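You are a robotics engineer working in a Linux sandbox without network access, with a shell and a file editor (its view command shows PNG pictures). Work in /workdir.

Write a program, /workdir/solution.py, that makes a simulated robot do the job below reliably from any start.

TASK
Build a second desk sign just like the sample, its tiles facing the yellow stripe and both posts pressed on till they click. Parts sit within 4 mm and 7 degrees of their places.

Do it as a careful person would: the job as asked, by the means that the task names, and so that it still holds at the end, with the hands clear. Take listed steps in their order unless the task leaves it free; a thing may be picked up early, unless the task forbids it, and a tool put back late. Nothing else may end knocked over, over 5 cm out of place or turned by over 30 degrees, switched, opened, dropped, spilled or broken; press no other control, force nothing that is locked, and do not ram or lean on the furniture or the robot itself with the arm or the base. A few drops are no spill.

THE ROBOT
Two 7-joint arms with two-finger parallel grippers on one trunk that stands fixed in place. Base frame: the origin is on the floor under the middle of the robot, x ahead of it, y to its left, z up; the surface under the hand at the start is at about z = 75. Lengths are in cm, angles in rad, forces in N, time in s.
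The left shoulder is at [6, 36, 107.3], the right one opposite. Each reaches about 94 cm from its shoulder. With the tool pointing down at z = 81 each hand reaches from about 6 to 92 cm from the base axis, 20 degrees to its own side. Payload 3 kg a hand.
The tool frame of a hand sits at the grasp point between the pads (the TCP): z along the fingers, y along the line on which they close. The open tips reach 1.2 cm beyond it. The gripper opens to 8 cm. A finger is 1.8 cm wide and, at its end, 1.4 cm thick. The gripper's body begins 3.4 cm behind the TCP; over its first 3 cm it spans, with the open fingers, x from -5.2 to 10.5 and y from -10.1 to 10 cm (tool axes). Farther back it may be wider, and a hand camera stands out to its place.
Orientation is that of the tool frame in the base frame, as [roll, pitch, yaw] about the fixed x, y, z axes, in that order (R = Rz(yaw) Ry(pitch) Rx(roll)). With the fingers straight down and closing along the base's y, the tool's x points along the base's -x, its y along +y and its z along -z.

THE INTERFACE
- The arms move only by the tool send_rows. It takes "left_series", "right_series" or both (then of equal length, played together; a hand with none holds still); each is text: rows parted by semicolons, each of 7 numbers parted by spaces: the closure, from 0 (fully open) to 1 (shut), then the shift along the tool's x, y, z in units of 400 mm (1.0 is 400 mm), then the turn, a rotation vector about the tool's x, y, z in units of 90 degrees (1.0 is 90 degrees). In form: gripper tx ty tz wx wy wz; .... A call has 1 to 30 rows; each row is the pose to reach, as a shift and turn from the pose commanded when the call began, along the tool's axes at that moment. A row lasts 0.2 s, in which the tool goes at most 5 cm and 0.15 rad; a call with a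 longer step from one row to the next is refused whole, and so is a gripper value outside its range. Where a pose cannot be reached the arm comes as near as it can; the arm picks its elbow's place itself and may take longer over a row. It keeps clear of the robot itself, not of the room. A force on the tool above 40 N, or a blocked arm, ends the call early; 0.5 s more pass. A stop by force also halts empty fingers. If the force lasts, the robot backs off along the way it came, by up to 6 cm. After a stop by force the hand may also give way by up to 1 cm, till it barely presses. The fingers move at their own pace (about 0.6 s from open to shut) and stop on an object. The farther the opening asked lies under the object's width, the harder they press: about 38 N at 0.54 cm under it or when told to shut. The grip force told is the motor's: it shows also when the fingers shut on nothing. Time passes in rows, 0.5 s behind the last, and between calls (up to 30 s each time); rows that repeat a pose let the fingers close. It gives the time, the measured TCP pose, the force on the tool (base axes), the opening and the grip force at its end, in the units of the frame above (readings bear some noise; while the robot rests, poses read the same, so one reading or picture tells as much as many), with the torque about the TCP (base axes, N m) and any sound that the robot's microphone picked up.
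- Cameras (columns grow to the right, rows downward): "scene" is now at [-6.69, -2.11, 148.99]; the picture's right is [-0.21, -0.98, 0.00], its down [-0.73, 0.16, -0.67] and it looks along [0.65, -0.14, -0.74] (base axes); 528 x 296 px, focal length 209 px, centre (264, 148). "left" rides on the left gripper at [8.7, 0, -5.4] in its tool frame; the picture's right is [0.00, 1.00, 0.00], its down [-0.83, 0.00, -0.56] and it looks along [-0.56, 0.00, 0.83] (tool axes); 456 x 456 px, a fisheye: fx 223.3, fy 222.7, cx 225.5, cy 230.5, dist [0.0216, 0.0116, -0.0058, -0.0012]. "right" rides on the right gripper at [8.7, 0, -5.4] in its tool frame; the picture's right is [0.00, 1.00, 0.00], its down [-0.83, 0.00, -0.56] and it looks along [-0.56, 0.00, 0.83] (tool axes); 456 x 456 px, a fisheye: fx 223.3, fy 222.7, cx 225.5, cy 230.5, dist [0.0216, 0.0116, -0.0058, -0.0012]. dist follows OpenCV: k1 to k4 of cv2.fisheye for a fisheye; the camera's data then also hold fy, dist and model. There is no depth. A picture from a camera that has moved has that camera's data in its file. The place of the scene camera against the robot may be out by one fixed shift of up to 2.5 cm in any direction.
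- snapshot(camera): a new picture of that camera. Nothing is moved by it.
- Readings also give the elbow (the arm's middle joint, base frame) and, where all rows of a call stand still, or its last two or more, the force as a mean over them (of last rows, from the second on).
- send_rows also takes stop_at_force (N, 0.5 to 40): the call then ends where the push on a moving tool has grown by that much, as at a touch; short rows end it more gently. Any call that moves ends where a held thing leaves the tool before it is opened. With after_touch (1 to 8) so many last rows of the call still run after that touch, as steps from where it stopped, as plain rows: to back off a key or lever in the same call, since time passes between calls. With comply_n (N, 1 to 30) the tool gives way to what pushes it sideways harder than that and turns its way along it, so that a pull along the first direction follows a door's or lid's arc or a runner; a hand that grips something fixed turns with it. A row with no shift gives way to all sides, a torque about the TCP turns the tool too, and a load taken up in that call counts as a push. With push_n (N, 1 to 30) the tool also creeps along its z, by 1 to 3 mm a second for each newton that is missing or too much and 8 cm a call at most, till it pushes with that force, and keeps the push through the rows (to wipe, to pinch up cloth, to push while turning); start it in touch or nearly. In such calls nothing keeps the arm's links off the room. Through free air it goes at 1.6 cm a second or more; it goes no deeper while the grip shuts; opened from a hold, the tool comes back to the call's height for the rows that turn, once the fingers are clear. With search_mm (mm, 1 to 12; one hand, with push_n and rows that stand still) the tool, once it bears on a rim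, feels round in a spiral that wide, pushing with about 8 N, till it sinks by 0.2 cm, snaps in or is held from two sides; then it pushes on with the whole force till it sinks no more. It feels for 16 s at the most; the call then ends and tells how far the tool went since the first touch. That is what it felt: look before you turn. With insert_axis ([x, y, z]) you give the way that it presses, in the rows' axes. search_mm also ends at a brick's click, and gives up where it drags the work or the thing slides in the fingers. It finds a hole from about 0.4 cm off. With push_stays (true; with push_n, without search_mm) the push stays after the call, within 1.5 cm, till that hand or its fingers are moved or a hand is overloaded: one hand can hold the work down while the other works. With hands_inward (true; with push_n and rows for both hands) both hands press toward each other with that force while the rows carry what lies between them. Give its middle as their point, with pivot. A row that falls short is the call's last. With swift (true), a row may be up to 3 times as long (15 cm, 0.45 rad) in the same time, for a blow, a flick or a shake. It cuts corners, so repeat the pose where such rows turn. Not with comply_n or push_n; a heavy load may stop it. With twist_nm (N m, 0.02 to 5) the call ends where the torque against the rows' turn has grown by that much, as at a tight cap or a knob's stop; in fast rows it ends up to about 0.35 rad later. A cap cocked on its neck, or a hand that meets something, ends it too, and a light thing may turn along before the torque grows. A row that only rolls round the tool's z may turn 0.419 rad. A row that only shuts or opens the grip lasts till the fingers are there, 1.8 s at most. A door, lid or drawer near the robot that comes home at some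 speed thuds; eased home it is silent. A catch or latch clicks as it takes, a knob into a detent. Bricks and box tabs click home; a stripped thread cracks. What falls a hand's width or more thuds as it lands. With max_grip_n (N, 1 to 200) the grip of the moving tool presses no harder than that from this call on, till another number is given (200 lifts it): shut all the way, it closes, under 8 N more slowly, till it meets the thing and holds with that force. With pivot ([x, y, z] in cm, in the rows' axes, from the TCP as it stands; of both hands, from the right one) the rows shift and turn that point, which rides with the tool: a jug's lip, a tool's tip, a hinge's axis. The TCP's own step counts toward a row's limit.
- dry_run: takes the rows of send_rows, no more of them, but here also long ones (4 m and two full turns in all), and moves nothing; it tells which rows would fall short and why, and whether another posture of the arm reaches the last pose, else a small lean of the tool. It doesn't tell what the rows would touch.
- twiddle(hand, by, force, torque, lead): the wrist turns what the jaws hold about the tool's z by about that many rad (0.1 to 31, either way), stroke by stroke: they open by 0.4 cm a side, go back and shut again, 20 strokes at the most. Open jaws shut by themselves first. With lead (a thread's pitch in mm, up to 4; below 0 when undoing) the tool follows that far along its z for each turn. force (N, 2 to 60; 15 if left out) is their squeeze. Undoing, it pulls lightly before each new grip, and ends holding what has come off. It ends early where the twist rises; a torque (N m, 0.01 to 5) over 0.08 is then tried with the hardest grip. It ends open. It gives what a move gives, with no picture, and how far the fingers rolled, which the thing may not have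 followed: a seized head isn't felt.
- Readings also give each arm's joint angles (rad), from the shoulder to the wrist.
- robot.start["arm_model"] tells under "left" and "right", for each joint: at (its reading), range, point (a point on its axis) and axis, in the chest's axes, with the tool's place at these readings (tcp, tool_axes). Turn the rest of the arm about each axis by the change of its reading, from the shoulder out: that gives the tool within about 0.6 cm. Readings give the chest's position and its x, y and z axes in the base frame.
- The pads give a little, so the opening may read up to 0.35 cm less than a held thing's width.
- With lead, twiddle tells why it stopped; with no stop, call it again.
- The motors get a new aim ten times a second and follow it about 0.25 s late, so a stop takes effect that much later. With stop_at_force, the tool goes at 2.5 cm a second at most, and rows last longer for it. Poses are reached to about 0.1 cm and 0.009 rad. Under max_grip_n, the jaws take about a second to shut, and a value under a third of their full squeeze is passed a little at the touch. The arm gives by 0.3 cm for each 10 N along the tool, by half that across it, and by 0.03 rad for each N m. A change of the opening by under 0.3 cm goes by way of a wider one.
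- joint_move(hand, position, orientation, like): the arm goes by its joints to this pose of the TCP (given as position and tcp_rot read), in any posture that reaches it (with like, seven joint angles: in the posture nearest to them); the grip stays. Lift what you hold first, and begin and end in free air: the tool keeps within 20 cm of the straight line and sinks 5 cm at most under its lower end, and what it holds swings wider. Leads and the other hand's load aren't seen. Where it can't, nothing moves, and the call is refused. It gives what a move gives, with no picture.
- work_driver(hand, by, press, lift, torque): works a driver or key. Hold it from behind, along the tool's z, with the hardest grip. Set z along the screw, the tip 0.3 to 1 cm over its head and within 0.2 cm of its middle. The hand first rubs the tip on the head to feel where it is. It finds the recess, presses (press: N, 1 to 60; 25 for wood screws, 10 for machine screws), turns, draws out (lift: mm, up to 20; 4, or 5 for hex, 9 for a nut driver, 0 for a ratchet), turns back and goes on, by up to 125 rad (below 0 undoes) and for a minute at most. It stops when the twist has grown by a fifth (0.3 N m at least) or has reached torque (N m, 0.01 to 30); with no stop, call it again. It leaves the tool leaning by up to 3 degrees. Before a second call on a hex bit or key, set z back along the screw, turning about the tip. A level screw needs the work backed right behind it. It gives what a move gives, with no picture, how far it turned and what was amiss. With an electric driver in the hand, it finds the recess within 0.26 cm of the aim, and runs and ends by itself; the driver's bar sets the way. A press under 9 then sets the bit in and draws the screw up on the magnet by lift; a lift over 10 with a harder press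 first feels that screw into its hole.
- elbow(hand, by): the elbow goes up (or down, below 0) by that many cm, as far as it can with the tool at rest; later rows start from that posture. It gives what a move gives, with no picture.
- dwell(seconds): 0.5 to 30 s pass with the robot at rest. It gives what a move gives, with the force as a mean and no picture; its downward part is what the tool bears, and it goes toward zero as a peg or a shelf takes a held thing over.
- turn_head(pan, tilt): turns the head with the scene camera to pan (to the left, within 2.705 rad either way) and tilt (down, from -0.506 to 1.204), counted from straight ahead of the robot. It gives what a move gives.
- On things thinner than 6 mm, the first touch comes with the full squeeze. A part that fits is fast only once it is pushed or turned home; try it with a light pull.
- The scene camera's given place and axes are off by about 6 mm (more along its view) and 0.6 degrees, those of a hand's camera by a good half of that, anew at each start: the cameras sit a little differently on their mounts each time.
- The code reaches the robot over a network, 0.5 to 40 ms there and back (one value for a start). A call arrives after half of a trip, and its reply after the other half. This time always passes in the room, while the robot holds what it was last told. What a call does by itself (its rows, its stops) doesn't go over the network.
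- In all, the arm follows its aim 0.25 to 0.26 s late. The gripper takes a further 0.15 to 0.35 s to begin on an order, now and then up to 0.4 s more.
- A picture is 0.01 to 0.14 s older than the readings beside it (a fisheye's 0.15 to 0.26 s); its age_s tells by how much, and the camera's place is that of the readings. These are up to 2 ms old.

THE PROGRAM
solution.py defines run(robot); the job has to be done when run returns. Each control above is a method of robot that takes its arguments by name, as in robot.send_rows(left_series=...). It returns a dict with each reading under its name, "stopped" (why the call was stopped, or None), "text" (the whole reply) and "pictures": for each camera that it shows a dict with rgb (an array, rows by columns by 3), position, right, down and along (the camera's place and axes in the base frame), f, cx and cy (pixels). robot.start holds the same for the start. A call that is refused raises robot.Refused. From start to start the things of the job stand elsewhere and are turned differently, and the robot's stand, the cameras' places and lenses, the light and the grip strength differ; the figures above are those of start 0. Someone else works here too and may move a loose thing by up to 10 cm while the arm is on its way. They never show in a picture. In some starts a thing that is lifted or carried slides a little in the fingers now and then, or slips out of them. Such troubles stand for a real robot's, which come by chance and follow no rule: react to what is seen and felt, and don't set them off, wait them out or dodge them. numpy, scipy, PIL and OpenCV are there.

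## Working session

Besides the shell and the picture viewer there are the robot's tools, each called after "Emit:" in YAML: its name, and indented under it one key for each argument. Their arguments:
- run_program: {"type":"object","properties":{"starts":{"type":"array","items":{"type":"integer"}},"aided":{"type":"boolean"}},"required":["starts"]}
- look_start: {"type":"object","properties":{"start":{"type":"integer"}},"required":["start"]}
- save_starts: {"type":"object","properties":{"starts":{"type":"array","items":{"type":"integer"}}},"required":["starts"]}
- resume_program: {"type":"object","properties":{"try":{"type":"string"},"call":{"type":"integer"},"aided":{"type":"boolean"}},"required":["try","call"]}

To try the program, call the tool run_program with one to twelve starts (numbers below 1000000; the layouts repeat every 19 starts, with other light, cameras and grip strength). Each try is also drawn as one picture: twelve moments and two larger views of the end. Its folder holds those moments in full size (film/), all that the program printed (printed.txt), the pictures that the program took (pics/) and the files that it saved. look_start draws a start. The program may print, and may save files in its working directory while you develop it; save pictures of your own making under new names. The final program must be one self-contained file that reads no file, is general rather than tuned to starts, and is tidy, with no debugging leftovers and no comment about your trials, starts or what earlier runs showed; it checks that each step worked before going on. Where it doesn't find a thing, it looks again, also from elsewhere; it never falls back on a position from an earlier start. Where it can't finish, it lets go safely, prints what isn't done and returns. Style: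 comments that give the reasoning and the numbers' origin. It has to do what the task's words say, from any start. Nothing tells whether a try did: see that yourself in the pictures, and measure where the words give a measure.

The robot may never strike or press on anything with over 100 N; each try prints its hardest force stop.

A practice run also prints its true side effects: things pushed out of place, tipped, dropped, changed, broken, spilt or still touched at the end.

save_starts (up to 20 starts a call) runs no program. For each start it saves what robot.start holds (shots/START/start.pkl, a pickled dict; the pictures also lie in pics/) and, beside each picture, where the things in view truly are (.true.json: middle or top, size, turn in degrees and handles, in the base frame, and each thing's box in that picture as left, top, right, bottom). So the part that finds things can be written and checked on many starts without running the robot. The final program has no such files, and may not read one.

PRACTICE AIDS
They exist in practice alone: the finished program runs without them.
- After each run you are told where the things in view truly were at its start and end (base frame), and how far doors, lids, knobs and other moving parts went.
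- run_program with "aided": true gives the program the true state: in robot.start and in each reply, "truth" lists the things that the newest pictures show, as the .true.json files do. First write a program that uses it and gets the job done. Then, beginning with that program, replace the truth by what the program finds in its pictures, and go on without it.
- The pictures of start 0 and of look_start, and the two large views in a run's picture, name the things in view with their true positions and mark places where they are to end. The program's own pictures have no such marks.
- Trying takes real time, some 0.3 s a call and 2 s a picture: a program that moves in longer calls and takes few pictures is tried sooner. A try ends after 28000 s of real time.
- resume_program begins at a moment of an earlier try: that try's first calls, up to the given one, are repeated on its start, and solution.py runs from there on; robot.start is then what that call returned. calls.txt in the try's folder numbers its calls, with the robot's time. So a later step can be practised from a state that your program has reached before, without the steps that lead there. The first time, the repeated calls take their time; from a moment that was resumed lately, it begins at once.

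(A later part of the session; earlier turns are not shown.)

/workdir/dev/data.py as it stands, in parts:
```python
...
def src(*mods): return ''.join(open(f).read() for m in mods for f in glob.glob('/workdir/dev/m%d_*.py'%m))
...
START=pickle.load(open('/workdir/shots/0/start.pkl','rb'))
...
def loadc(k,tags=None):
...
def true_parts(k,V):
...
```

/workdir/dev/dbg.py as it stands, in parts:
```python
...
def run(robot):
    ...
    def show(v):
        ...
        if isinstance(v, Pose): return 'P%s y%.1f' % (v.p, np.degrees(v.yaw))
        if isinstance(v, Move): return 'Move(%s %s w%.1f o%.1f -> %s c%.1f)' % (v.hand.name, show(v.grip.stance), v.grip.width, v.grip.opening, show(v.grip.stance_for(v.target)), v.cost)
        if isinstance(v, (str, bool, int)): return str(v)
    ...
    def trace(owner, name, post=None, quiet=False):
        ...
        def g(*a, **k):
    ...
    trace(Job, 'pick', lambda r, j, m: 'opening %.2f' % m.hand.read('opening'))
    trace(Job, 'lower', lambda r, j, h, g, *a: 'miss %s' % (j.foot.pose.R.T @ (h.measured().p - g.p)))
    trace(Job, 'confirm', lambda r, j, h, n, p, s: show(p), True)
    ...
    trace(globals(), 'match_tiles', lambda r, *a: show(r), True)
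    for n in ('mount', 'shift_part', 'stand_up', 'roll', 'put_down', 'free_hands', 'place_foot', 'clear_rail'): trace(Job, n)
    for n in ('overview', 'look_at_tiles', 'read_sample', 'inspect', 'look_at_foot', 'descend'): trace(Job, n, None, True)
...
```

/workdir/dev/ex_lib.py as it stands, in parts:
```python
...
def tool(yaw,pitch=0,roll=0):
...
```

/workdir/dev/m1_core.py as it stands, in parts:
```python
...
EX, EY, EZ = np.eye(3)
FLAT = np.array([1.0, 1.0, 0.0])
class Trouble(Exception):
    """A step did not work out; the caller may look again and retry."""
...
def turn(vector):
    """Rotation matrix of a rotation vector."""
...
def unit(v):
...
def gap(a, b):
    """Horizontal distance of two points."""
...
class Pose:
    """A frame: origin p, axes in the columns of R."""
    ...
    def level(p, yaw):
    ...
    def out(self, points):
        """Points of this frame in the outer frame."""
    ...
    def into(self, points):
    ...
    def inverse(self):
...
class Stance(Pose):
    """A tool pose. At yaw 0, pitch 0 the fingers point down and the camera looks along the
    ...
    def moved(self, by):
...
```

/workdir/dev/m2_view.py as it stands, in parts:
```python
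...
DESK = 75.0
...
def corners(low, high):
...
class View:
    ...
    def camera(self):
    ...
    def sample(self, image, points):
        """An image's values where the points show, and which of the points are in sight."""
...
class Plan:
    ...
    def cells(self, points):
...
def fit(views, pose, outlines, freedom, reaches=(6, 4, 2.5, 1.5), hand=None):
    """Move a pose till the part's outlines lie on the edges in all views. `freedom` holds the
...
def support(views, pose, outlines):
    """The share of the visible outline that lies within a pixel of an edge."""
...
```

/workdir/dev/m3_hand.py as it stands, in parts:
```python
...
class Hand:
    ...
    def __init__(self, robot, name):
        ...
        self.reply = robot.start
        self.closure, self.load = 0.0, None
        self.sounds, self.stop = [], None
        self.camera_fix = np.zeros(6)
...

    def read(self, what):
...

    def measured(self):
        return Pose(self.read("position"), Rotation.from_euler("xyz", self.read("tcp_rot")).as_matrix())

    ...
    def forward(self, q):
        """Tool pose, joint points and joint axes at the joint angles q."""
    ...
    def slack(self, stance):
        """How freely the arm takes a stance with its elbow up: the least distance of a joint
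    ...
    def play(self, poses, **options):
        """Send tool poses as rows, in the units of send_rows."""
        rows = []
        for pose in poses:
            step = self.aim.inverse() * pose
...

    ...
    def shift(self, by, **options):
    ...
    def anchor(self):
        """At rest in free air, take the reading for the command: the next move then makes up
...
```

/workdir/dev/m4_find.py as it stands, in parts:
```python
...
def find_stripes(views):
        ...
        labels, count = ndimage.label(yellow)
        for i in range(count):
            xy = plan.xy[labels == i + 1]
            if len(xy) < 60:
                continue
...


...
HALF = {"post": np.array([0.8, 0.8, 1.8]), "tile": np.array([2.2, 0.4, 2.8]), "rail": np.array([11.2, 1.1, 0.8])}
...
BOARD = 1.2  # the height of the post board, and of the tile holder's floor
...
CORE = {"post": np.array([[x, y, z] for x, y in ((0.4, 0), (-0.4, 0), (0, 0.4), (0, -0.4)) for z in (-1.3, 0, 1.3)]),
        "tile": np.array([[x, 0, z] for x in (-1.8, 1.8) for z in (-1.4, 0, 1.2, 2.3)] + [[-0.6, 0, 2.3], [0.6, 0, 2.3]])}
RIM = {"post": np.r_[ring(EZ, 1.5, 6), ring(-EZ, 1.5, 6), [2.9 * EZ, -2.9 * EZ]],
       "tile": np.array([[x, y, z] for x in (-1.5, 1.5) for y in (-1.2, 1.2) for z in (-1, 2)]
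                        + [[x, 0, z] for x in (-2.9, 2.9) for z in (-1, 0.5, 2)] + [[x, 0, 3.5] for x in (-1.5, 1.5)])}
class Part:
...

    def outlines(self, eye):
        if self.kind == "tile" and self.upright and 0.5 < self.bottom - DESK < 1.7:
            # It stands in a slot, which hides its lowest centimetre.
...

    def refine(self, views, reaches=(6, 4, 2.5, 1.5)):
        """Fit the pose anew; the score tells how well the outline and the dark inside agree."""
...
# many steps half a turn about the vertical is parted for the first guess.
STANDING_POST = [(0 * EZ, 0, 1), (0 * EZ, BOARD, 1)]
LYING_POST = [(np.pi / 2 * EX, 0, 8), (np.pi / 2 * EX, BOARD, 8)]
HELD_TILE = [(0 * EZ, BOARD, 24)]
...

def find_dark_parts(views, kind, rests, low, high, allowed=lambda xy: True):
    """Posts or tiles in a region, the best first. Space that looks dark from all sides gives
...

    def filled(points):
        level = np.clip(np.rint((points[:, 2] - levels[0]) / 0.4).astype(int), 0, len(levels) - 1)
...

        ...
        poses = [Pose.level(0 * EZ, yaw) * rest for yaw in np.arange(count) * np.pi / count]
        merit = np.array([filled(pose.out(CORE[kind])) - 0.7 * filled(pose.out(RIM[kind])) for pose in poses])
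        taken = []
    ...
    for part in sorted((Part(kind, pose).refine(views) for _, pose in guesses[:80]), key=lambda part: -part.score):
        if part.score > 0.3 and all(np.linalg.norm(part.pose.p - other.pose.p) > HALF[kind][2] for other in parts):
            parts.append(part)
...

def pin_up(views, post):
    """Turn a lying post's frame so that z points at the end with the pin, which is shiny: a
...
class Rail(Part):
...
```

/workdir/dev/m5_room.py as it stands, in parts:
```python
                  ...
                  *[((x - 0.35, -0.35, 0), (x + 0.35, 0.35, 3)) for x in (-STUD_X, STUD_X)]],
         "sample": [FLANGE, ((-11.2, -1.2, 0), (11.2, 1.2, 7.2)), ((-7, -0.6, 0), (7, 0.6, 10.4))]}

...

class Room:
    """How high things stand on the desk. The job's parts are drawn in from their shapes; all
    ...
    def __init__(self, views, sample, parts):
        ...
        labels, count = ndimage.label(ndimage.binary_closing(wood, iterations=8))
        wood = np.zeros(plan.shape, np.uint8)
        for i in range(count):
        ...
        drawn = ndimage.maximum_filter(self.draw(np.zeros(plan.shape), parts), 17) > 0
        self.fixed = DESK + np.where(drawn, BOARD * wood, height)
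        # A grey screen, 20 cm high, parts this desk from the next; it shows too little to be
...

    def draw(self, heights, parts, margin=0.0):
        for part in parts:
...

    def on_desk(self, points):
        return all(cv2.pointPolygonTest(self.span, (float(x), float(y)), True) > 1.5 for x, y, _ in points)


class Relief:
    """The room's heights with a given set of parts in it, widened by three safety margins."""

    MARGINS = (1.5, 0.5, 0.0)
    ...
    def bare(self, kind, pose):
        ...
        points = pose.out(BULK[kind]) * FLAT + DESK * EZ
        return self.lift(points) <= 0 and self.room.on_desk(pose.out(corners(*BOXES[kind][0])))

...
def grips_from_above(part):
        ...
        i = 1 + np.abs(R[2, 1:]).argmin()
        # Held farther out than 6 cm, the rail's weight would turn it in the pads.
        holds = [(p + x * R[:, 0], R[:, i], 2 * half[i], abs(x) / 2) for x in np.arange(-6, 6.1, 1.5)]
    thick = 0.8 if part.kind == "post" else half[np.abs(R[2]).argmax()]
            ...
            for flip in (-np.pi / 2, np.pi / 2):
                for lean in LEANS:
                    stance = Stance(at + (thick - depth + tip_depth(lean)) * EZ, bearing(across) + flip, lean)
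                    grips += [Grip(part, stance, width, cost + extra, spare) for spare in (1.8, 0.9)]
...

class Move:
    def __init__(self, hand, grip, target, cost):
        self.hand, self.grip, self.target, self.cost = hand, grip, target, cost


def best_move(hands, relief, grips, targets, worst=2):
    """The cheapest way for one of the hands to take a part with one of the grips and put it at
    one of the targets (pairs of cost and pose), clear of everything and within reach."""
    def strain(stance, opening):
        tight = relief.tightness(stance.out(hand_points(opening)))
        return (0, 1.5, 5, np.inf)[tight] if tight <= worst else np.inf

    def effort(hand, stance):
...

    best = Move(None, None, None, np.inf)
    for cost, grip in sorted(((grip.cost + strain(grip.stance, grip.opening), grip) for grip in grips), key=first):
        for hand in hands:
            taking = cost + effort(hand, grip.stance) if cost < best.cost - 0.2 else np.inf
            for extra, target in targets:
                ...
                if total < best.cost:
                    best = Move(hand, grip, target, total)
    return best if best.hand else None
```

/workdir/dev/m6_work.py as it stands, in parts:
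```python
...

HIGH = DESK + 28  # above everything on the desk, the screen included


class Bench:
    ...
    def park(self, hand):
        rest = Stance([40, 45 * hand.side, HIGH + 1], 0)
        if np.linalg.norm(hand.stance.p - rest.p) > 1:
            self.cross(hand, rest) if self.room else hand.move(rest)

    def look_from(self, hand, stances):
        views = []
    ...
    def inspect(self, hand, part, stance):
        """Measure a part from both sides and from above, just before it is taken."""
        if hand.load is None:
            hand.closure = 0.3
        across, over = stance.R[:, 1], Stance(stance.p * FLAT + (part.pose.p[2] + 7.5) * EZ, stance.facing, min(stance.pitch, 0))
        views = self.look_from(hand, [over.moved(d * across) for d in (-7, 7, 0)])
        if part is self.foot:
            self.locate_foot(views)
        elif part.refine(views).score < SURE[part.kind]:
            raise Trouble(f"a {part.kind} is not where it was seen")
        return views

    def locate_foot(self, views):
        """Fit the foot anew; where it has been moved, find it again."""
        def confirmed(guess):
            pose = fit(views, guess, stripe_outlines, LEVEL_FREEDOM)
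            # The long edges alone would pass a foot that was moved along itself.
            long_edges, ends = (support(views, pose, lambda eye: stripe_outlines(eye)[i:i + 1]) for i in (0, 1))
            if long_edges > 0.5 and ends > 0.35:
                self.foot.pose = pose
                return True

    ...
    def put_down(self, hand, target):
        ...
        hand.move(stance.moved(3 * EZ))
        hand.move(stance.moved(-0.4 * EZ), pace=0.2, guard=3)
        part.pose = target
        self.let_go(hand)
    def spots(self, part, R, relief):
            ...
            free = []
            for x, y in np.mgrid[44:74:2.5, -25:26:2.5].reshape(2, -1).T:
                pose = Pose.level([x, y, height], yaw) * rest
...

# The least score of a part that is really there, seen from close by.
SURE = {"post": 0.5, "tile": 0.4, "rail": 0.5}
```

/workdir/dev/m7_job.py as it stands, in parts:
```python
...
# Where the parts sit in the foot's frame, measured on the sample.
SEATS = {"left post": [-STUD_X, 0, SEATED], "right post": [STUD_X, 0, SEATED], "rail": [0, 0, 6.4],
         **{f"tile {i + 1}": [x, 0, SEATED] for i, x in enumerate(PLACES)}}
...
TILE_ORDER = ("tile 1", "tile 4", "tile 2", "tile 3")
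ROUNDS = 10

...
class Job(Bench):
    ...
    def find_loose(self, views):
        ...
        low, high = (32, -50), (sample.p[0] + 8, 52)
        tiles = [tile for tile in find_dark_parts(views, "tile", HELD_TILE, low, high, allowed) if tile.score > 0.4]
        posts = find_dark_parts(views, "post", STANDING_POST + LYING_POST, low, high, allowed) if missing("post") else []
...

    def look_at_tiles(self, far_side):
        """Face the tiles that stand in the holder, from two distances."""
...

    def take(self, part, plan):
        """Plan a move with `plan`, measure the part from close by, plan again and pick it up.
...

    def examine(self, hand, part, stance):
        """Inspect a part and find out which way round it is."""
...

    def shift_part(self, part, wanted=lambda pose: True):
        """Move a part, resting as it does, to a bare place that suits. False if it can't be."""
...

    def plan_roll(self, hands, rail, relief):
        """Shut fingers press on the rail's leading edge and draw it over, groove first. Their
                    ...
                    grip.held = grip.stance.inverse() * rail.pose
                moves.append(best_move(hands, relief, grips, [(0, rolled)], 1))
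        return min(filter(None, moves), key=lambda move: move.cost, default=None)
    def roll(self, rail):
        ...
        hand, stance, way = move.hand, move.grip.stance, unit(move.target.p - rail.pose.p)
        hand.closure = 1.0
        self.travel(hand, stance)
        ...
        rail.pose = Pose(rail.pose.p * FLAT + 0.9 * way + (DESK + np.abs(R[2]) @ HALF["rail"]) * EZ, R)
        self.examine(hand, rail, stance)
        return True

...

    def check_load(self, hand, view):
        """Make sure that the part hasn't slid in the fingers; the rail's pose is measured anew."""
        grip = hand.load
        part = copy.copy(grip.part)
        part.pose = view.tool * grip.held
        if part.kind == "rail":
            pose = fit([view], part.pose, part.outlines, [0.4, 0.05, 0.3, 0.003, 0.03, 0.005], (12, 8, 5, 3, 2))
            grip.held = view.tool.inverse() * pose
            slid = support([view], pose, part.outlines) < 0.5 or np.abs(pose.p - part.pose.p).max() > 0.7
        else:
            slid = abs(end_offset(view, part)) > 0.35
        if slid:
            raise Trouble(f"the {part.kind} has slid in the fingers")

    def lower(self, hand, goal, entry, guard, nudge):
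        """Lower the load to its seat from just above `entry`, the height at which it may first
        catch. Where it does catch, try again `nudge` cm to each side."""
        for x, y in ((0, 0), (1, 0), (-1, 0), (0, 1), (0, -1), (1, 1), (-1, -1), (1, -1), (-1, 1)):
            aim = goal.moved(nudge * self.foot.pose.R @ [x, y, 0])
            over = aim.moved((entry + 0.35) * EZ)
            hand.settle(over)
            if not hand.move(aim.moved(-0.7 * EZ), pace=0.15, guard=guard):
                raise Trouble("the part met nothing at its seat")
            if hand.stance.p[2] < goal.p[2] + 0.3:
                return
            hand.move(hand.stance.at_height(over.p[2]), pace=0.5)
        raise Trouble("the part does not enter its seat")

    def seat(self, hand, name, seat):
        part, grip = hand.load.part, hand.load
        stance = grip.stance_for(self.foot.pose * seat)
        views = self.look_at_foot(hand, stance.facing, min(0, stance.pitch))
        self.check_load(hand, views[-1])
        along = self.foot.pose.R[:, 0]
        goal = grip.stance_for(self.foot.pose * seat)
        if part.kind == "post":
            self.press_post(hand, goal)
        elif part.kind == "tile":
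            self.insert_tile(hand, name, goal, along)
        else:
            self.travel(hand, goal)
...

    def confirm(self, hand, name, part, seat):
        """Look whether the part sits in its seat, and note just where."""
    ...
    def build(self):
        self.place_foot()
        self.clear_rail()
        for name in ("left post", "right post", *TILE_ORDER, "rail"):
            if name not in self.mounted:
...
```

View /tmp/h.png

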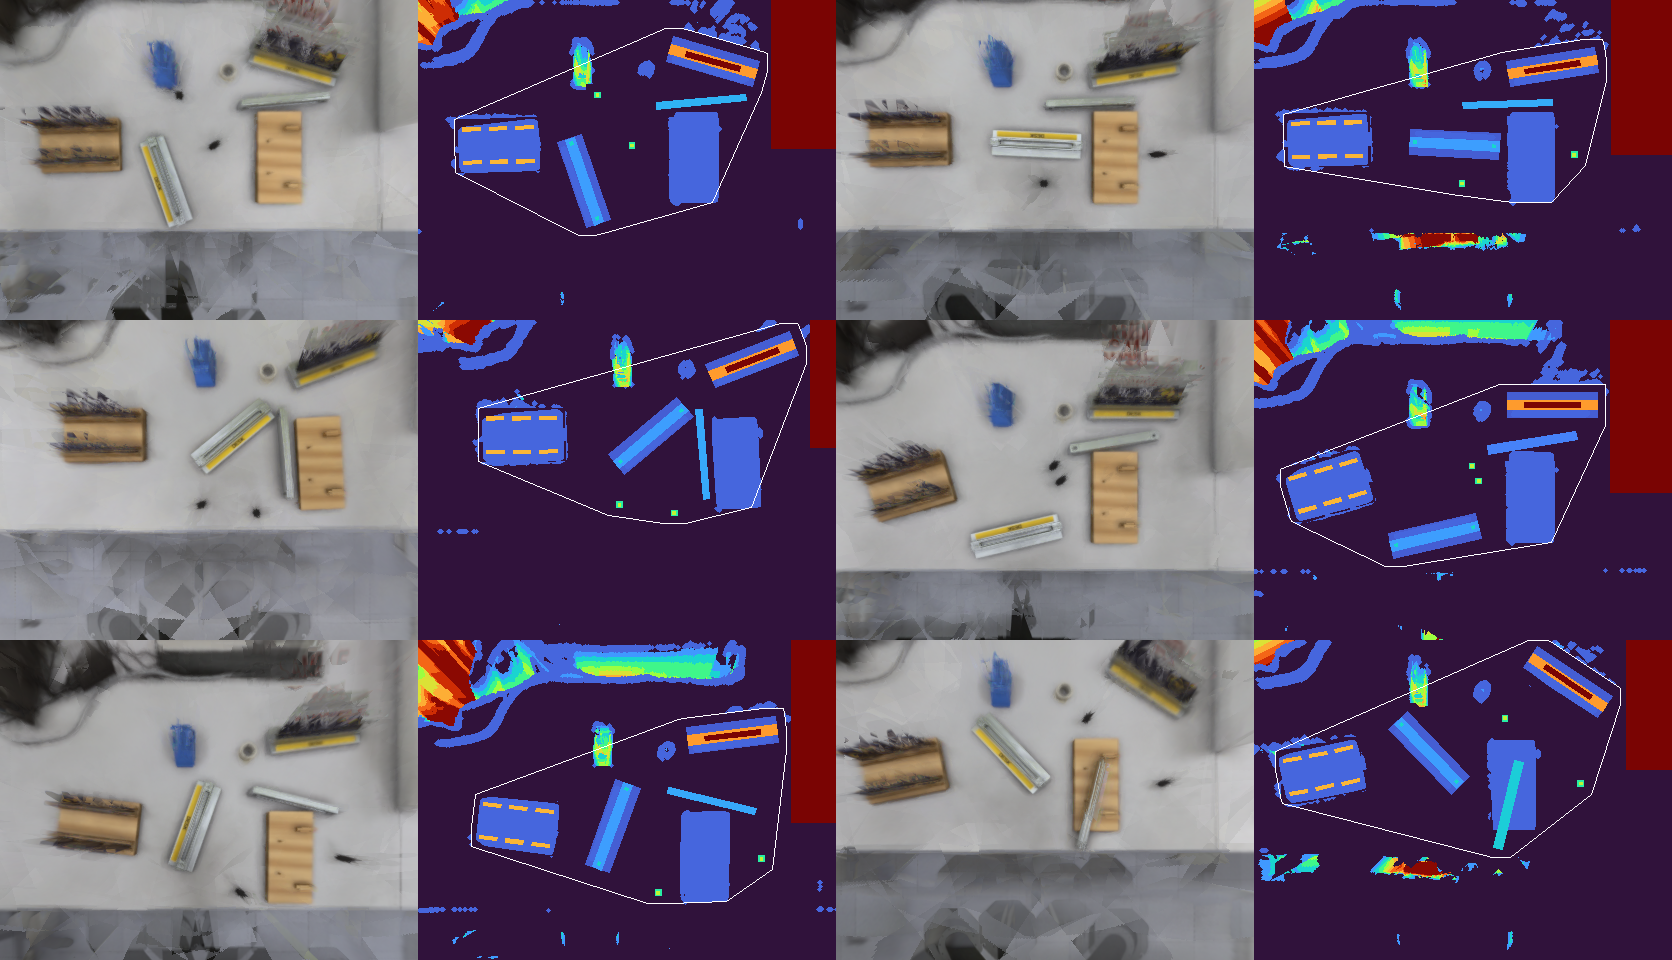

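```bash
cd /workdir/dev; cat > ed.py <<'EOF'
def sub(f,a,b):
    s=open(f).read(); assert s.count(a)==1,(f,a[:60],s.count(a)); open(f,'w').write(s.replace(a,b))
def between(f,a,b,new):
    s=open(f).read(); assert s.count(a)==1,(f,a,s.count(a)); i=s.index(a); j=s.index(b,i+1) if b else len(s); open(f,'w').write(s[:i]+new+s[j:])
EOF
python - <<'EOF'
from ed import *
sub('m3_hand.py','''    def measured(self):''','''    def force(self):
        return np.array(self.read("contact_force"))

    def measured(self):''')
sub('m3_hand.py','''        self.closure, self.load = 0.0, None
''','''        self.closure, self.load, self.parked = 0.0, None, False
''')
sub('m3_hand.py','''        rows = []
''','''        rows, self.parked = [], False
''')
sub('m4_find.py','''    def outlines(self, eye):
        if self.kind == "tile"''','''    def overlaps(self, other):
        """Whether two dark parts would share their space, so that only one of them is real."""
        return any((np.abs(a.pose.into(b.pose.out(CORE[b.kind]))) < HALF[a.kind] + 0.25).all(1).any()
                   or np.linalg.norm(a.pose.p - b.pose.p) < 1.4 for a, b in ((self, other), (other, self)))

    def outlines(self, eye):
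        if self.kind == "tile"''')
sub('m4_find.py','''all(np.linalg.norm(part.pose.p - other.pose.p) > HALF[kind][2] for other in parts)''','''not any(part.overlaps(other) for other in parts)''')
between('m4_find.py','STANDING_POST = ','def find_dark_parts','''IN_HOLDER = [(0 * EZ, BOARD, 24)]
RESTS = {"post": [(tip * EX, floor, count) for tip, count in ((0, 1), (np.pi / 2, 8)) for floor in (0, BOARD)],
         "tile": IN_HOLDER + [(0 * EZ, 0, 24), (np.pi / 2 * EY, 0, 24), (np.pi / 2 * EX, 0, 12), (np.pi / 2 * EX, BOARD, 12)]}


''')
sub('m5_room.py','(11.2, 1.2, 7.2)','(11.2, 1.2, 7.5)')
between('m5_room.py','''        self.fixed = DESK + np.where''','''    def draw(''','''        # Between the things that lie on the desk there is desk, and so there is next to them
        # as far as it is as light as the desk. In front of them, dark is the floor or the robot.
        x, y = plan.xy[..., 0], plan.xy[..., 1]
        span = filled(drawn | wood & (y > sample.p[1]))
        light = agreed(lambda view: np.abs(view.shades["metal"] - 1.05) < 0.2, 0)
        self.desk = ndimage.binary_erosion(span | light & ndimage.binary_dilation(span, iterations=32), iterations=8)
        self.fixed = DESK + np.where(drawn | (x < x[span].min() + 3), BOARD * wood, height)
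        # A grey screen, 20 cm high, parts this desk from the next; it shows too little to be
        # measured, so the corner to the right of the sample is left alone altogether.
        self.fixed[(x > sample.p[0] - 22) & (y < sample.p[1] - 14.5)] = DESK + 20

''')
between('m5_room.py','''        wood = np.zeros(plan.shape, np.uint8)''','''        rough =''','''        for i in range(count):
            wood |= filled(labels == i + 1)
''')
sub('m5_room.py','''class Room:''','''def filled(mask):
    """A mask's convex hull."""
    return cv2.fillConvexPoly(np.zeros(mask.shape, np.uint8), cv2.convexHull(cv2.findNonZero(mask.astype(np.uint8))), 1) > 0


class Room:''')
between('m5_room.py','''
    def on_desk''','''

class Relief''','')
sub('m5_room.py','''self.room.on_desk(pose.out(corners(*BOXES[kind][0])))''','''self.room.desk[self.plan.cells(points)].all()''')
sub('m4_find.py','''    def filled(points):''','''    def darkness(points):''')
sub('m4_find.py','''[filled(pose.out(CORE[kind])) - 0.7 * filled(pose.out(RIM[kind]))''','''[darkness(pose.out(CORE[kind])) - 0.7 * darkness(pose.out(RIM[kind]))''')
sub('m5_room.py','''        # Held farther out than 6 cm, the rail's weight would turn it in the pads.
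        holds = [(p + x * R[:, 0], R[:, i], 2 * half[i], abs(x) / 2) for x in np.arange(-6, 6.1, 1.5)]''','''        # The farther out it is held, the more the rail's weight tries to turn it in the pads.
        holds = [(p + x * R[:, 0], R[:, i], 2 * half[i], x * x / 5) for x in np.arange(-7, 7.1)]''')
sub('m5_room.py','''                for lean in LEANS:
                    stance = Stance(at''','''                # A steep lean takes the hand's body past the end of a tall neighbour.
                for lean in LEANS + (0.6, 0.85):
                    stance = Stance(at''')
between('m5_room.py','class Move:','def best_move','''class Move:
    """A plan: this hand takes this grip and brings the part to the target, in the way `how`."""

    def __init__(self, hand, grip, target, cost, how):
        self.hand, self.grip, self.target, self.cost, self.how = hand, grip, target, cost, how


def cheapest(moves):
    return min(filter(None, moves), key=lambda move: move.cost, default=None)


''')
sub('m5_room.py','def best_move(hands, relief, grips, targets, worst=2):','def best_move(hands, relief, grips, targets, how="put", worst=2):')
sub('m5_room.py','Move(None, None, None, np.inf)','Move(None, None, None, np.inf, how)')
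sub('m5_room.py','Move(hand, grip, target, total)','Move(hand, grip, target, total, how)')
sub('m5_room.py','taking = cost + effort(hand, grip.stance) if','taking = cost + 0.8 * hand.parked + effort(hand, grip.stance) if')

f='m6_work.py'
sub(f,'''            self.cross(hand, rest) if self.room else hand.move(rest)
''','''            self.cross(hand, rest) if self.room else hand.move(rest)
        hand.parked = True
''')
sub(f,'''        if np.linalg.norm(hand.stance.p - rest.p) > 1:''','''        if not hand.parked:''')
between(f,'''        if hand.load is None:
            hand.closure = 0.3''','''    def locate_foot''','''        hand.closure = 0.3
        across, p = stance.R[:, 1], part.pose.p
        over = Stance(p + 7.5 * EZ, stance.facing, min(stance.pitch, 0))
        views = self.look_from(hand, [over.moved(d * across) for d in (-7, 7, 0)])
        if part is self.foot:
            self.locate_foot(views)
            return views
        part.refine(views)
        if part.kind in RESTS:
            # From afar, the way in which it rests may have been mistaken.
            for other in find_dark_parts(views, part.kind, RESTS[part.kind], p - 5, p + 5, lambda xy: np.linalg.norm(xy - p[:2], axis=-1) < 2.5):
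                if other.score > part.score + 0.1 and gap(other.pose.p, p) < 3:
                    part.pose, part.score = other.pose, other.score
        if part.score < SURE[part.kind]:
            raise Trouble(f"a {part.kind} is not where it was seen")
        return views

''')
sub(f,'''        hand.move(stance.moved(-0.4 * EZ), pace=0.2, guard=3)
''','''        if not hand.move(stance.moved(-1.2 * EZ), pace=0.2, guard=3):
            raise Trouble(f"the {part.kind} met no desk to rest on")
''')
sub(f,'np.mgrid[44:74:2.5, -25:26:2.5]','np.mgrid[40:80:2.5, -35:31:2.5]')
sub(f,'''

# The least score of a part that is really there, seen from close by.
SURE = {"post": 0.5, "tile": 0.4, "rail": 0.5}
''','')
sub(f,'''the screen included
''','''the screen included
SURE = {"post": 0.5, "tile": 0.4, "rail": 0.5}  # the least score of a part that is really there
''')

f='m7_job.py'
sub(f,'"rail": [0, 0, 6.4]','"rail": [0, 0, 6.55]')
between(f,'''        tiles = [tile for tile in find_dark_parts(views, "tile", HELD_TILE''','''    def look_at_tiles''','''        posts = find_dark_parts(views, "post", RESTS["post"], low, high, allowed) if missing("post") else []
        posts = [post for post in posts if post.score > 0.45][:missing("post")]
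        for post in posts:
            if not post.upright:
                pin_up(views, post)
        # At first the tiles stand in the holder; later their number is known, and one may have fallen.
        if self.prints:
            tiles = find_dark_parts(views, "tile", RESTS["tile"], low, high, allowed)[:len(self.prints) - 4 + missing("tile")]
        else:
            tiles = [tile for tile in find_dark_parts(views, "tile", IN_HOLDER, low, high, allowed) if tile.score > 0.4]
        rails = find_rails(views, low, high, off_foot)[:1] if missing("rail") else []
        self.loose = posts + tiles + [rail for rail in rails if rail.score > 0.45]

''')
between(f,'''    def take(self, part, plan):''','''    def examine''','')
between(f,'''    def shift_part(''','''    def plan_roll''','''    def plan_shift(self, part, relief, suits):
        """A move of a part, resting as it does, to a bare place that suits."""
        targets = list(itertools.islice((spot for spot in self.spots(part, part.pose.R, relief) if suits(spot[1])), 24))
        return best_move(self.hands, relief, grips_from_above(part), targets)

    def plan_raising(self, part, relief, spots):
        """A quarter turn that brings a post's pin or a tile's top up, or nearer to up."""
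        R = part.pose.R
        rises = [R[:, 2]] if abs(R[2, 2]) < 0.7 else [R[:, 0], -R[:, 0]]
        return cheapest(best_move(self.hands, relief, grips_to_raise(part, rise), spots(stood_up(part, rise))) for rise in rises)

''')
sub(f,'def plan_roll(self, hands, rail, relief):','def plan_roll(self, rail, relief):')
between(f,'''                moves.append(best_move(hands, relief, grips, [(0, rolled)], 1))''','''        hand.closure = 1.0''','''                moves.append(best_move(self.hands, relief, grips, [(0, rolled)], "roll", 1))
        return cheapest(moves)

    def roll(self, move):
        hand, rail, stance = move.hand, move.grip.part, move.grip.stance
        way = unit(move.target.p - rail.pose.p)
''')
between(f,'''        self.examine(hand, rail, stance)
        return True''','''    def check_load''','''
    def plan_mounting(self, part, name, relief, foot):
        # A post is round, and the rail fits either way.
        ways = {"post": 12, "rail": 2, "tile": 1}[part.kind]
        seats = [(0, foot * Pose.level(SEATS[name], 2 * np.pi * k / ways)) for k in range(ways)]
        return best_move(self.hands, relief, grips_from_above(part), seats, "mount")

    def plan(self, part, name, later=None):
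        """The next move that brings a part nearer to its seat: into it, or upright, or else to
        a place from where that can be done. `later` is the relief when it will be mounted."""
        relief = self.relief(part)

        def onward(part, spots):
            if part.upright:
                return self.plan_mounting(part, name, later or relief, self.foot.pose)
            if np.abs(part.pose.R[2]).max() > 0.97:
                return self.plan_roll(part, relief) if part.kind == "rail" else self.plan_raising(part, relief, spots)

        def suits(pose):
            move = onward(Part(part.kind, pose), lambda R: [(0, Pose(pose.p * FLAT + (DESK + 2.2) * EZ, R))])
            return move and move.cost < 7

        move = onward(part, lambda R: self.spots(part, R, relief))
        # From a cost of 7 on, a move is so cramped or lopsided that a second one is safer.
        return move if move and move.cost < 7 else self.plan_shift(part, relief, suits) or move

    def get_ready(self, part, name, later=None):
        """Handle a part till it can go straight to its seat. Returns that move, if there is one."""
        for _ in range(7):
            move = self.plan(part, name, later)
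            if move is None or later and move.how == "mount":
                return move
            self.examine(move.hand, part, move.grip.stance)
            move = self.plan(part, name, later)
            if move is None or move.how == "mount":
                return move
            if move.how == "roll":
                self.roll(move)
            else:
                self.pick(move)
                self.put_down(move.hand, move.target)

    def place_foot(self):
        """Before building begins, bring the foot to where the tiles can be put into it."""
        relief, tiles = self.relief(self.foot), [tile for tile in self.lying_about("tile") if tile.seat and tile.upright]

        def suits(pose, limit=4.5):
            moves = (self.plan_mounting(tile, tile.seat, relief, pose) for tile in tiles)
            return all(move and move.cost < limit for move in moves)

        move = None if self.mounted or suits(self.foot.pose, 6) else self.plan_shift(self.foot, relief, suits)
        if move:
            self.inspect(move.hand, self.foot, move.grip.stance)
            move = best_move(self.hands, relief, grips_from_above(self.foot), [(0, move.target)]) or move
            self.pick(move)
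            self.put_down(move.hand, move.target)
            self.look_at_foot(move.hand, move.hand.stance.facing)

    # ---- Mounting ----

''')
between(f,'''    def check_load''','''    def confirm''','''    def check_load(self, hand, view):
        """Measure where the part sits in the fingers, and make sure that it hasn't slid."""
        grip = hand.load
        part = copy.copy(grip.part)
        part.pose = view.tool * grip.held
        if part.kind == "rail":
            pose = fit([view], part.pose, part.outlines, [0.4, 0.05, 0.3, 0.003, 0.03, 0.005], (12, 8, 5, 3, 2))
            slid = support([view], pose, part.outlines) < 0.5 or np.abs(pose.p - part.pose.p).max() > 0.7
        else:
            # Its height in the fingers is known from where it stood, so a small offset is one sideways.
            offset, ray = end_offset(view, part), view.camera.p - part.pose.out(-HALF[part.kind][2] * EZ)
            slid, ray = abs(offset) > 0.35, ray - HALF[part.kind][0] * unit(ray * FLAT)
            pose = Pose(part.pose.p + min(offset, 1) * ray * FLAT / ray[2], part.pose.R)
        if slid:
            raise Trouble(f"the {part.kind} has slid in the fingers")
        grip.held = view.tool.inverse() * pose

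    def enter(self, hand, goal, entry, nudges):
        """Lower the load past `entry`, the height above its seat at which it could land on a rim.
        Where it does, try the next of the nudges, which are along the foot's x and y."""
        for x, y in nudges:
            aim = goal.moved(self.foot.pose.R @ [x, y, 0])
            # The arm strays by a millimetre as it sets off, so it is corrected on the way down.
            for above in (0.9, 0.5, 0.2):
                hand.move(aim.moved((entry + above) * EZ))
                hand.anchor()
            self.free_force = hand.force()
            hand.move(aim.moved((entry - 0.4) * EZ), pace=0.1, guard=3)
            if hand.stance.p[2] < goal.p[2] + entry - 0.13:
                return aim
            hand.shift(0.9 * EZ, pace=0.5)
        raise Trouble("the part does not find the way into its seat")

    def work_in(self, hand, goal, limit):
        """Push the load down to the goal's height, with `limit` N at most, giving way to all that
        presses it sideways. Returns whether it came to bear on something there."""
        stuck = 0
        while stuck < 4:
            push, above = hand.force() - self.free_force, hand.measured().p[2] - goal.p[2]
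            if above < (0.25 if push[2] > limit else -0.45):
                hand.shift(0.03 * max(push[2] - 2, 0) * EZ)
                return push[2] > limit
            stuck += push[2] > limit
            # The arm gives 0.15 mm for each newton across the tool and 0.3 mm along it.
            sideways = 0.022 * push * FLAT * (np.linalg.norm(push * FLAT) > 1.2)
            hand.play([hand.stance.moved(sideways - 0.14 * (push[2] <= limit) * EZ)] * 3)
        raise Trouble("the part jams on the way into its seat")

    def mount(self, part, name):
        move = self.get_ready(part, name)
        if move is None:
            raise Trouble(f"there is no way to bring the part for '{name}' to its seat")
        hand, seat = move.hand, self.foot.pose.inverse() * move.target
        self.pick(move)
        stance = move.grip.stance_for(move.target)
        self.check_load(hand, self.look_at_foot(hand, stance.facing, min(0, stance.pitch))[-1])
        goal = move.grip.stance_for(self.foot.pose * seat)
        if part.kind == "tile":
            self.insert_tile(hand, name, goal)
        else:
            self.travel(hand, goal)
            hand.sounds.clear()
            # A stud is 1 cm long; the pins stand 1.8 cm above the rail's seat.
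            self.enter(hand, goal, 1.0 if part.kind == "post" else 1.8, ALL_ROUND)
            if not self.work_in(hand, goal, 12):
                raise Trouble(f"the {part.kind} met nothing at its seat")
            if part.kind == "post" and "snap" not in " ".join(hand.sounds):
                raise Trouble("the post did not click")
        self.let_go(hand)
        self.loose.remove(part)
        self.confirm(hand, name, part, seat)

    def insert_tile(self, hand, name, goal):
        """The slot's ends and the other tiles have square corners. So a tile enters with 5 mm to
        spare and then slides up to its outer neighbour; the last one aims at the gap's middle."""
        i, along = int(name[-1]) - 1, self.foot.pose.R[:, 0]
        x = {other: part.pose.p[0] for other, part in self.mounted.items()}
        if name == TILE_ORDER[-1]:
            slide, start = 0, (x["tile 2"] + x["tile 4"]) / 2
        else:
            # It slides half a millimetre too far, which the pads take up, so as to leave no gap.
            slide = 0.5 * np.sign(PLACES[i])
            start = (x["tile 1"] + 4.35 if name == "tile 2" else 6.83 * np.sign(PLACES[i])) - slide
        goal = goal.moved((start - PLACES[i]) * along)
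        self.travel(hand, goal)
        if not slide:
            goal = self.enter(hand, goal, 5.6, [(0.13 * k, 0) for k in (0, 1, -1, 2, -2, 3, -3)])
            hand.move(goal.moved(2.2 * EZ), pace=0.4, guard=4)
        self.enter(hand, goal, 1.0, [(0, 0.17 * k) for k in (0, -1, 1, -2, 2)])
        if slide:
            self.work_in(hand, goal.moved(0.7 * EZ), 12)
            hand.shift((slide - (hand.measured().p - goal.p) @ along) * along, pace=0.15)
        if not self.work_in(hand, goal, 8):
            raise Trouble("the tile met nothing at its seat")

''')
sub(f,'''        self.clear_rail()
''','''        for rail in self.lying_about("rail"):
            # Get the rail ready while no sign stands in the hand's way yet; the posts will be gone.
            sign = [Part(kind, self.foot.pose * Pose(SEATS[name])) for name in SEATS for kind in HALF if kind in name]
            self.get_ready(rail, "rail", self.room.relief([self.sample, *self.lying_about("tile"), *sign[:2], *sign[3:]]))
''')
sub(f,'ROUNDS = 10','''ALL_ROUND = 0.15 * np.array([(0, 0), (1, 0), (-1, 0), (0, 1), (0, -1), (1.5, 1.5), (-1.5, -1.5), (1.5, -1.5), (-1.5, 1.5)])
ROUNDS = 10''')
f='dbg.py'
sub(f,"""'Move(%s %s w%.1f o%.1f -> %s c%.1f)' % (v.hand.name,""","""'Move(%s %s %s w%.1f o%.1f -> %s c%.1f)' % (v.how, v.hand.name,""")
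sub(f,"""    trace(Job, 'lower', lambda r, j, h, g, *a: 'miss %s' % (j.foot.pose.R.T @ (h.measured().p - g.p)))""","""    trace(Job, 'enter', lambda r, j, h, g, *a: 'miss %s' % (j.foot.pose.R.T @ (h.measured().p - g.p)))
    def steps(r, j, h, g, *a):
        T = list(itertools.takewhile(lambda t: t[1] == 'work_in', track[::-1]))[::-1]; R = j.foot.pose.R
        return '%s miss %s ' % (r, R.T @ (h.measured().p - g.p)) + ' '.join('%.2f(%.0f %.0f %.0f)' % (t[2][h.name + '_position'][2] - g.p[2], *(R.T @ (t[2][h.name + '_contact_force'] - j.free_force))) for t in T)
    trace(Job, 'work_in', steps, True)""")
sub(f,"('mount', 'shift_part', 'stand_up', 'roll', 'put_down', 'free_hands', 'place_foot', 'clear_rail')","('mount', 'roll', 'put_down', 'free_hands', 'place_foot')")
EOF
cat > tplan.py <<'EOF'
exec(open('/workdir/dev/data.py').read()); exec(src(1,2,3,4,5,6,7))
LYING_POST=RESTS['post'][2:]
class RB: start=START
def job_for(k):
    V=loadc(k,['survey','cal']); foot,sample,rail,posts,tiles=true_parts(k,V); j=Job(RB)
    j.foot,j.sample,j.loose=foot,sample,posts+tiles+[rail]
    for i,t in enumerate(tiles[:4]): t.seat='tile %d'%(i+1)
    j.room=Room(V,sample.pose,j.parts()); return j
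def sh(m): return 'None' if not m else '%s %s %s p%.2f off%.0f c%.1f'%(m.grip.part.kind,m.how,m.hand.name[0],m.grip.stance.pitch,gap(m.grip.stance.p,m.grip.part.pose.p),m.cost)
if __name__=='__main__':
  for k in map(int,sys.argv[1:]):
    j=job_for(k); t=time.time(); o=[]
    j.examine=j.inspect=j.look_at_foot=lambda *a:None
    def pick(m): o.append(sh(m)); m.grip.part.pose=m.target
    j.pick=pick; j.put_down=lambda *a:None
    def roll(m):
        o.append(sh(m)); r=m.grip.part; way=unit(m.target.p-r.pose.p); r.pose=Pose(r.pose.p*FLAT+.9*way+75.8*EZ,turn(np.pi/2*np.cross(EZ,way))@r.pose.R)
    j.roll=roll
    def mount(p,n):
        m=j.get_ready(p,n)
        if not m or m.cost>4.5: o.append(n+': '+sh(m))
        j.loose.remove(p); j.mounted[n]=Part(p.kind,Pose(SEATS[n]))
    j.mount=mount; j.build()
    print(k,' | '.join(o),'%.0fs'%(time.time()-t),flush=True)
EOF
(python tplan.py 0 1 2 3 4 5 6 7 8 9 > /tmp/a.txt 2>&1 &  python tplan.py 10 11 12 13 14 15 16 17 18 > /tmp/b.txt 2>&1; wait); cat /tmp/a.txt /tmp/b.txt
```

```text
0  3s
1 rail put r p0.00 off5 c15.8 | rail roll l p0.00 off2 c1.0 4s
2 post put r p0.60 off1 c7.4 | post put r p0.00 off0 c2.2 | post put r p0.00 off0 c2.2 | post put r p0.00 off0 c2.2 | post put r p0.00 off0 c2.2 | post put r p0.00 off0 c2.2 | post put r p0.00 off0 c2.2 | left post: None 38s
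3  1s
4  1s
5  1s
6 rail put r p0.00 off0 c9.0 14s
7 rail put r p0.00 off3 c12.9 | rail roll l p0.00 off3 c2.5 | tile 1: tile mount l p0.17 off0 c4.9 9s
8 rail put r p0.00 off1 c8.6 | rail roll l p0.00 off2 c1.0 | tile put l p0.00 off0 c2.5 | tile put l p0.00 off0 c1.8 27s
9  2s
10 post put r p-0.33 off0 c5.4 | tile 1: tile mount l p0.33 off0 c5.1 450s
11  2s
12  1s
13 rail put r p0.60 off7 c23.2 15s
14 rail put r p0.00 off0 c7.4 | rail roll r p0.00 off2 c1.0 6s
15 rail put r p0.00 off0 c4.9 | rail: rail mount l p0.33 off3 c6.0 12s
16  2s
17 post put r p0.87 off1 c3.8 2s
18 rail: rail mount r p-0.17 off2 c4.7 1s
```

```bash
cd /workdir/dev; cat > t22.py <<'EOF'
exec(open('/workdir/dev/tplan.py').read().split("if __name__")[0])
h=Job(RB).hands[0]; q=h.model['at']; tool,pts,ax=h.forward(q); print(tool.into(pts[4:]))
for k in (8,10,6):
    j=job_for(k); r=j.relief(j.foot); tiles=[t for t in j.lying_about('tile') if t.seat]
    print(k,j.foot.pose.p,[sh(j.plan_mounting(t,t.seat,r,j.foot.pose)) for t in tiles])
    sp=j.spots(j.foot,j.foot.pose.R,r); print(len(sp))
    for c,p in sp[:4]: print('  ',round(c,1),p.p,round(np.degrees(p.yaw)),[round(getattr(j.plan_mounting(t,t.seat,r,p),'cost',99),1) for t in tiles], sh(best_move(j.hands,r,grips_from_above(j.foot),[(0,p)])))
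    g=grips_from_above(j.foot); print('  tight',[r.tightness(x.stance.out(hand_points(x.opening))) for x in g[:10]],[round(float(j.hands[1].slack(x.stance)),2) for x in g[:10]])
EOF
python t22.py; python t21.py 6 2 15 17 2>/dev/null
```

```text
[[  8.57   1.96 -20.7 ]
 [  8.57   1.96 -20.7 ]
 [  0.     0.   -10.  ]]
8 [78.9 -8.3 75. ] ['tile mount l p-0.17 off0 c2.3', 'tile mount l p-0.33 off0 c3.8', 'None', 'None']
26
   5.2 [70.   7.5 75. ] -20 [np.float64(1.9), np.float64(2.7), np.float64(1.9), np.float64(2.6)] None
   5.2 [70.   7.5 75. ] 160 [np.float64(2.6), np.float64(3.4), np.float64(2.6), np.float64(3.0)] None
   5.5 [75.  5. 75.] -20 [np.float64(1.9), np.float64(2.7), np.float64(2.4), np.float64(3.6)] None
   5.5 [75.  5. 75.] 160 [np.float64(3.5), np.float64(3.5), np.float64(2.6), np.float64(3.0)] None
  tight [3, 3, 3, 3, 3, 3, 3, 3, 3, 3] [0.49, 0.59, 0.33, 0.53, -1.0, 0.49, 0.33, 0.59, -1.0, 0.62]
10 [79.6  6.1 75. ] ['tile mount l p0.33 off0 c5.1', 'tile mount l p0.17 off0 c3.5', 'tile mount l p0.17 off0 c2.8', 'tile mount l p0.00 off0 c2.1']
26
   4.2 [65.   7.5 75. ] -106 [np.float64(1.6), np.float64(1.6), np.float64(1.6), np.float64(1.6)] None
   4.2 [65.   7.5 75. ] 74 [np.float64(3.3), np.float64(3.3), np.float64(3.2), np.float64(2.9)] None
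   4.5 [65.  5. 75.] -106 [np.float64(1.6), np.float64(1.6), np.float64(1.6), np.float64(1.6)] None
   4.5 [65.  5. 75.] 74 [np.float64(3.5), np.float64(3.3), np.float64(3.3), np.float64(3.1)] None
  tight [3, 3, 3, 3, 3, 3, 3, 3, 3, 3] [-1.0, -1.0, -1.0, -1.0, 0.17, -1.0, -1.0, -1.0, 0.31, -1.0]
6 [41.2  8.  75. ] ['tile mount r p0.33 off0 c3.4', 'tile mount l p0.33 off0 c3.4', 'tile mount l p0.33 off0 c4.3', 'tile mount l p0.17 off0 c4.1']
96
   2.3 [50.  -7.5 75. ] -168 [np.float64(1.9), np.float64(1.9), np.float64(2.7), np.float64(1.9)] None
   2.3 [50.  -7.5 75. ] 12 [np.float64(2.2), np.float64(2.0), np.float64(2.8), np.float64(2.0)] None
   2.4 [50. -5. 75.] -138 [np.float64(1.8), np.float64(1.8), np.float64(2.5), np.float64(1.8)] None
   2.4 [50. -5. 75.] 42 [np.float64(2.7), np.float64(2.7), np.float64(3.2), np.float64(2.2)] None
  tight [3, 3, 3, 3, 3, 3, 3, 3, 3, 3] [0.9, 0.84, 0.98, 0.85, 1.08, -0.18, -0.39, 0.19, -0.49, 0.65]
```

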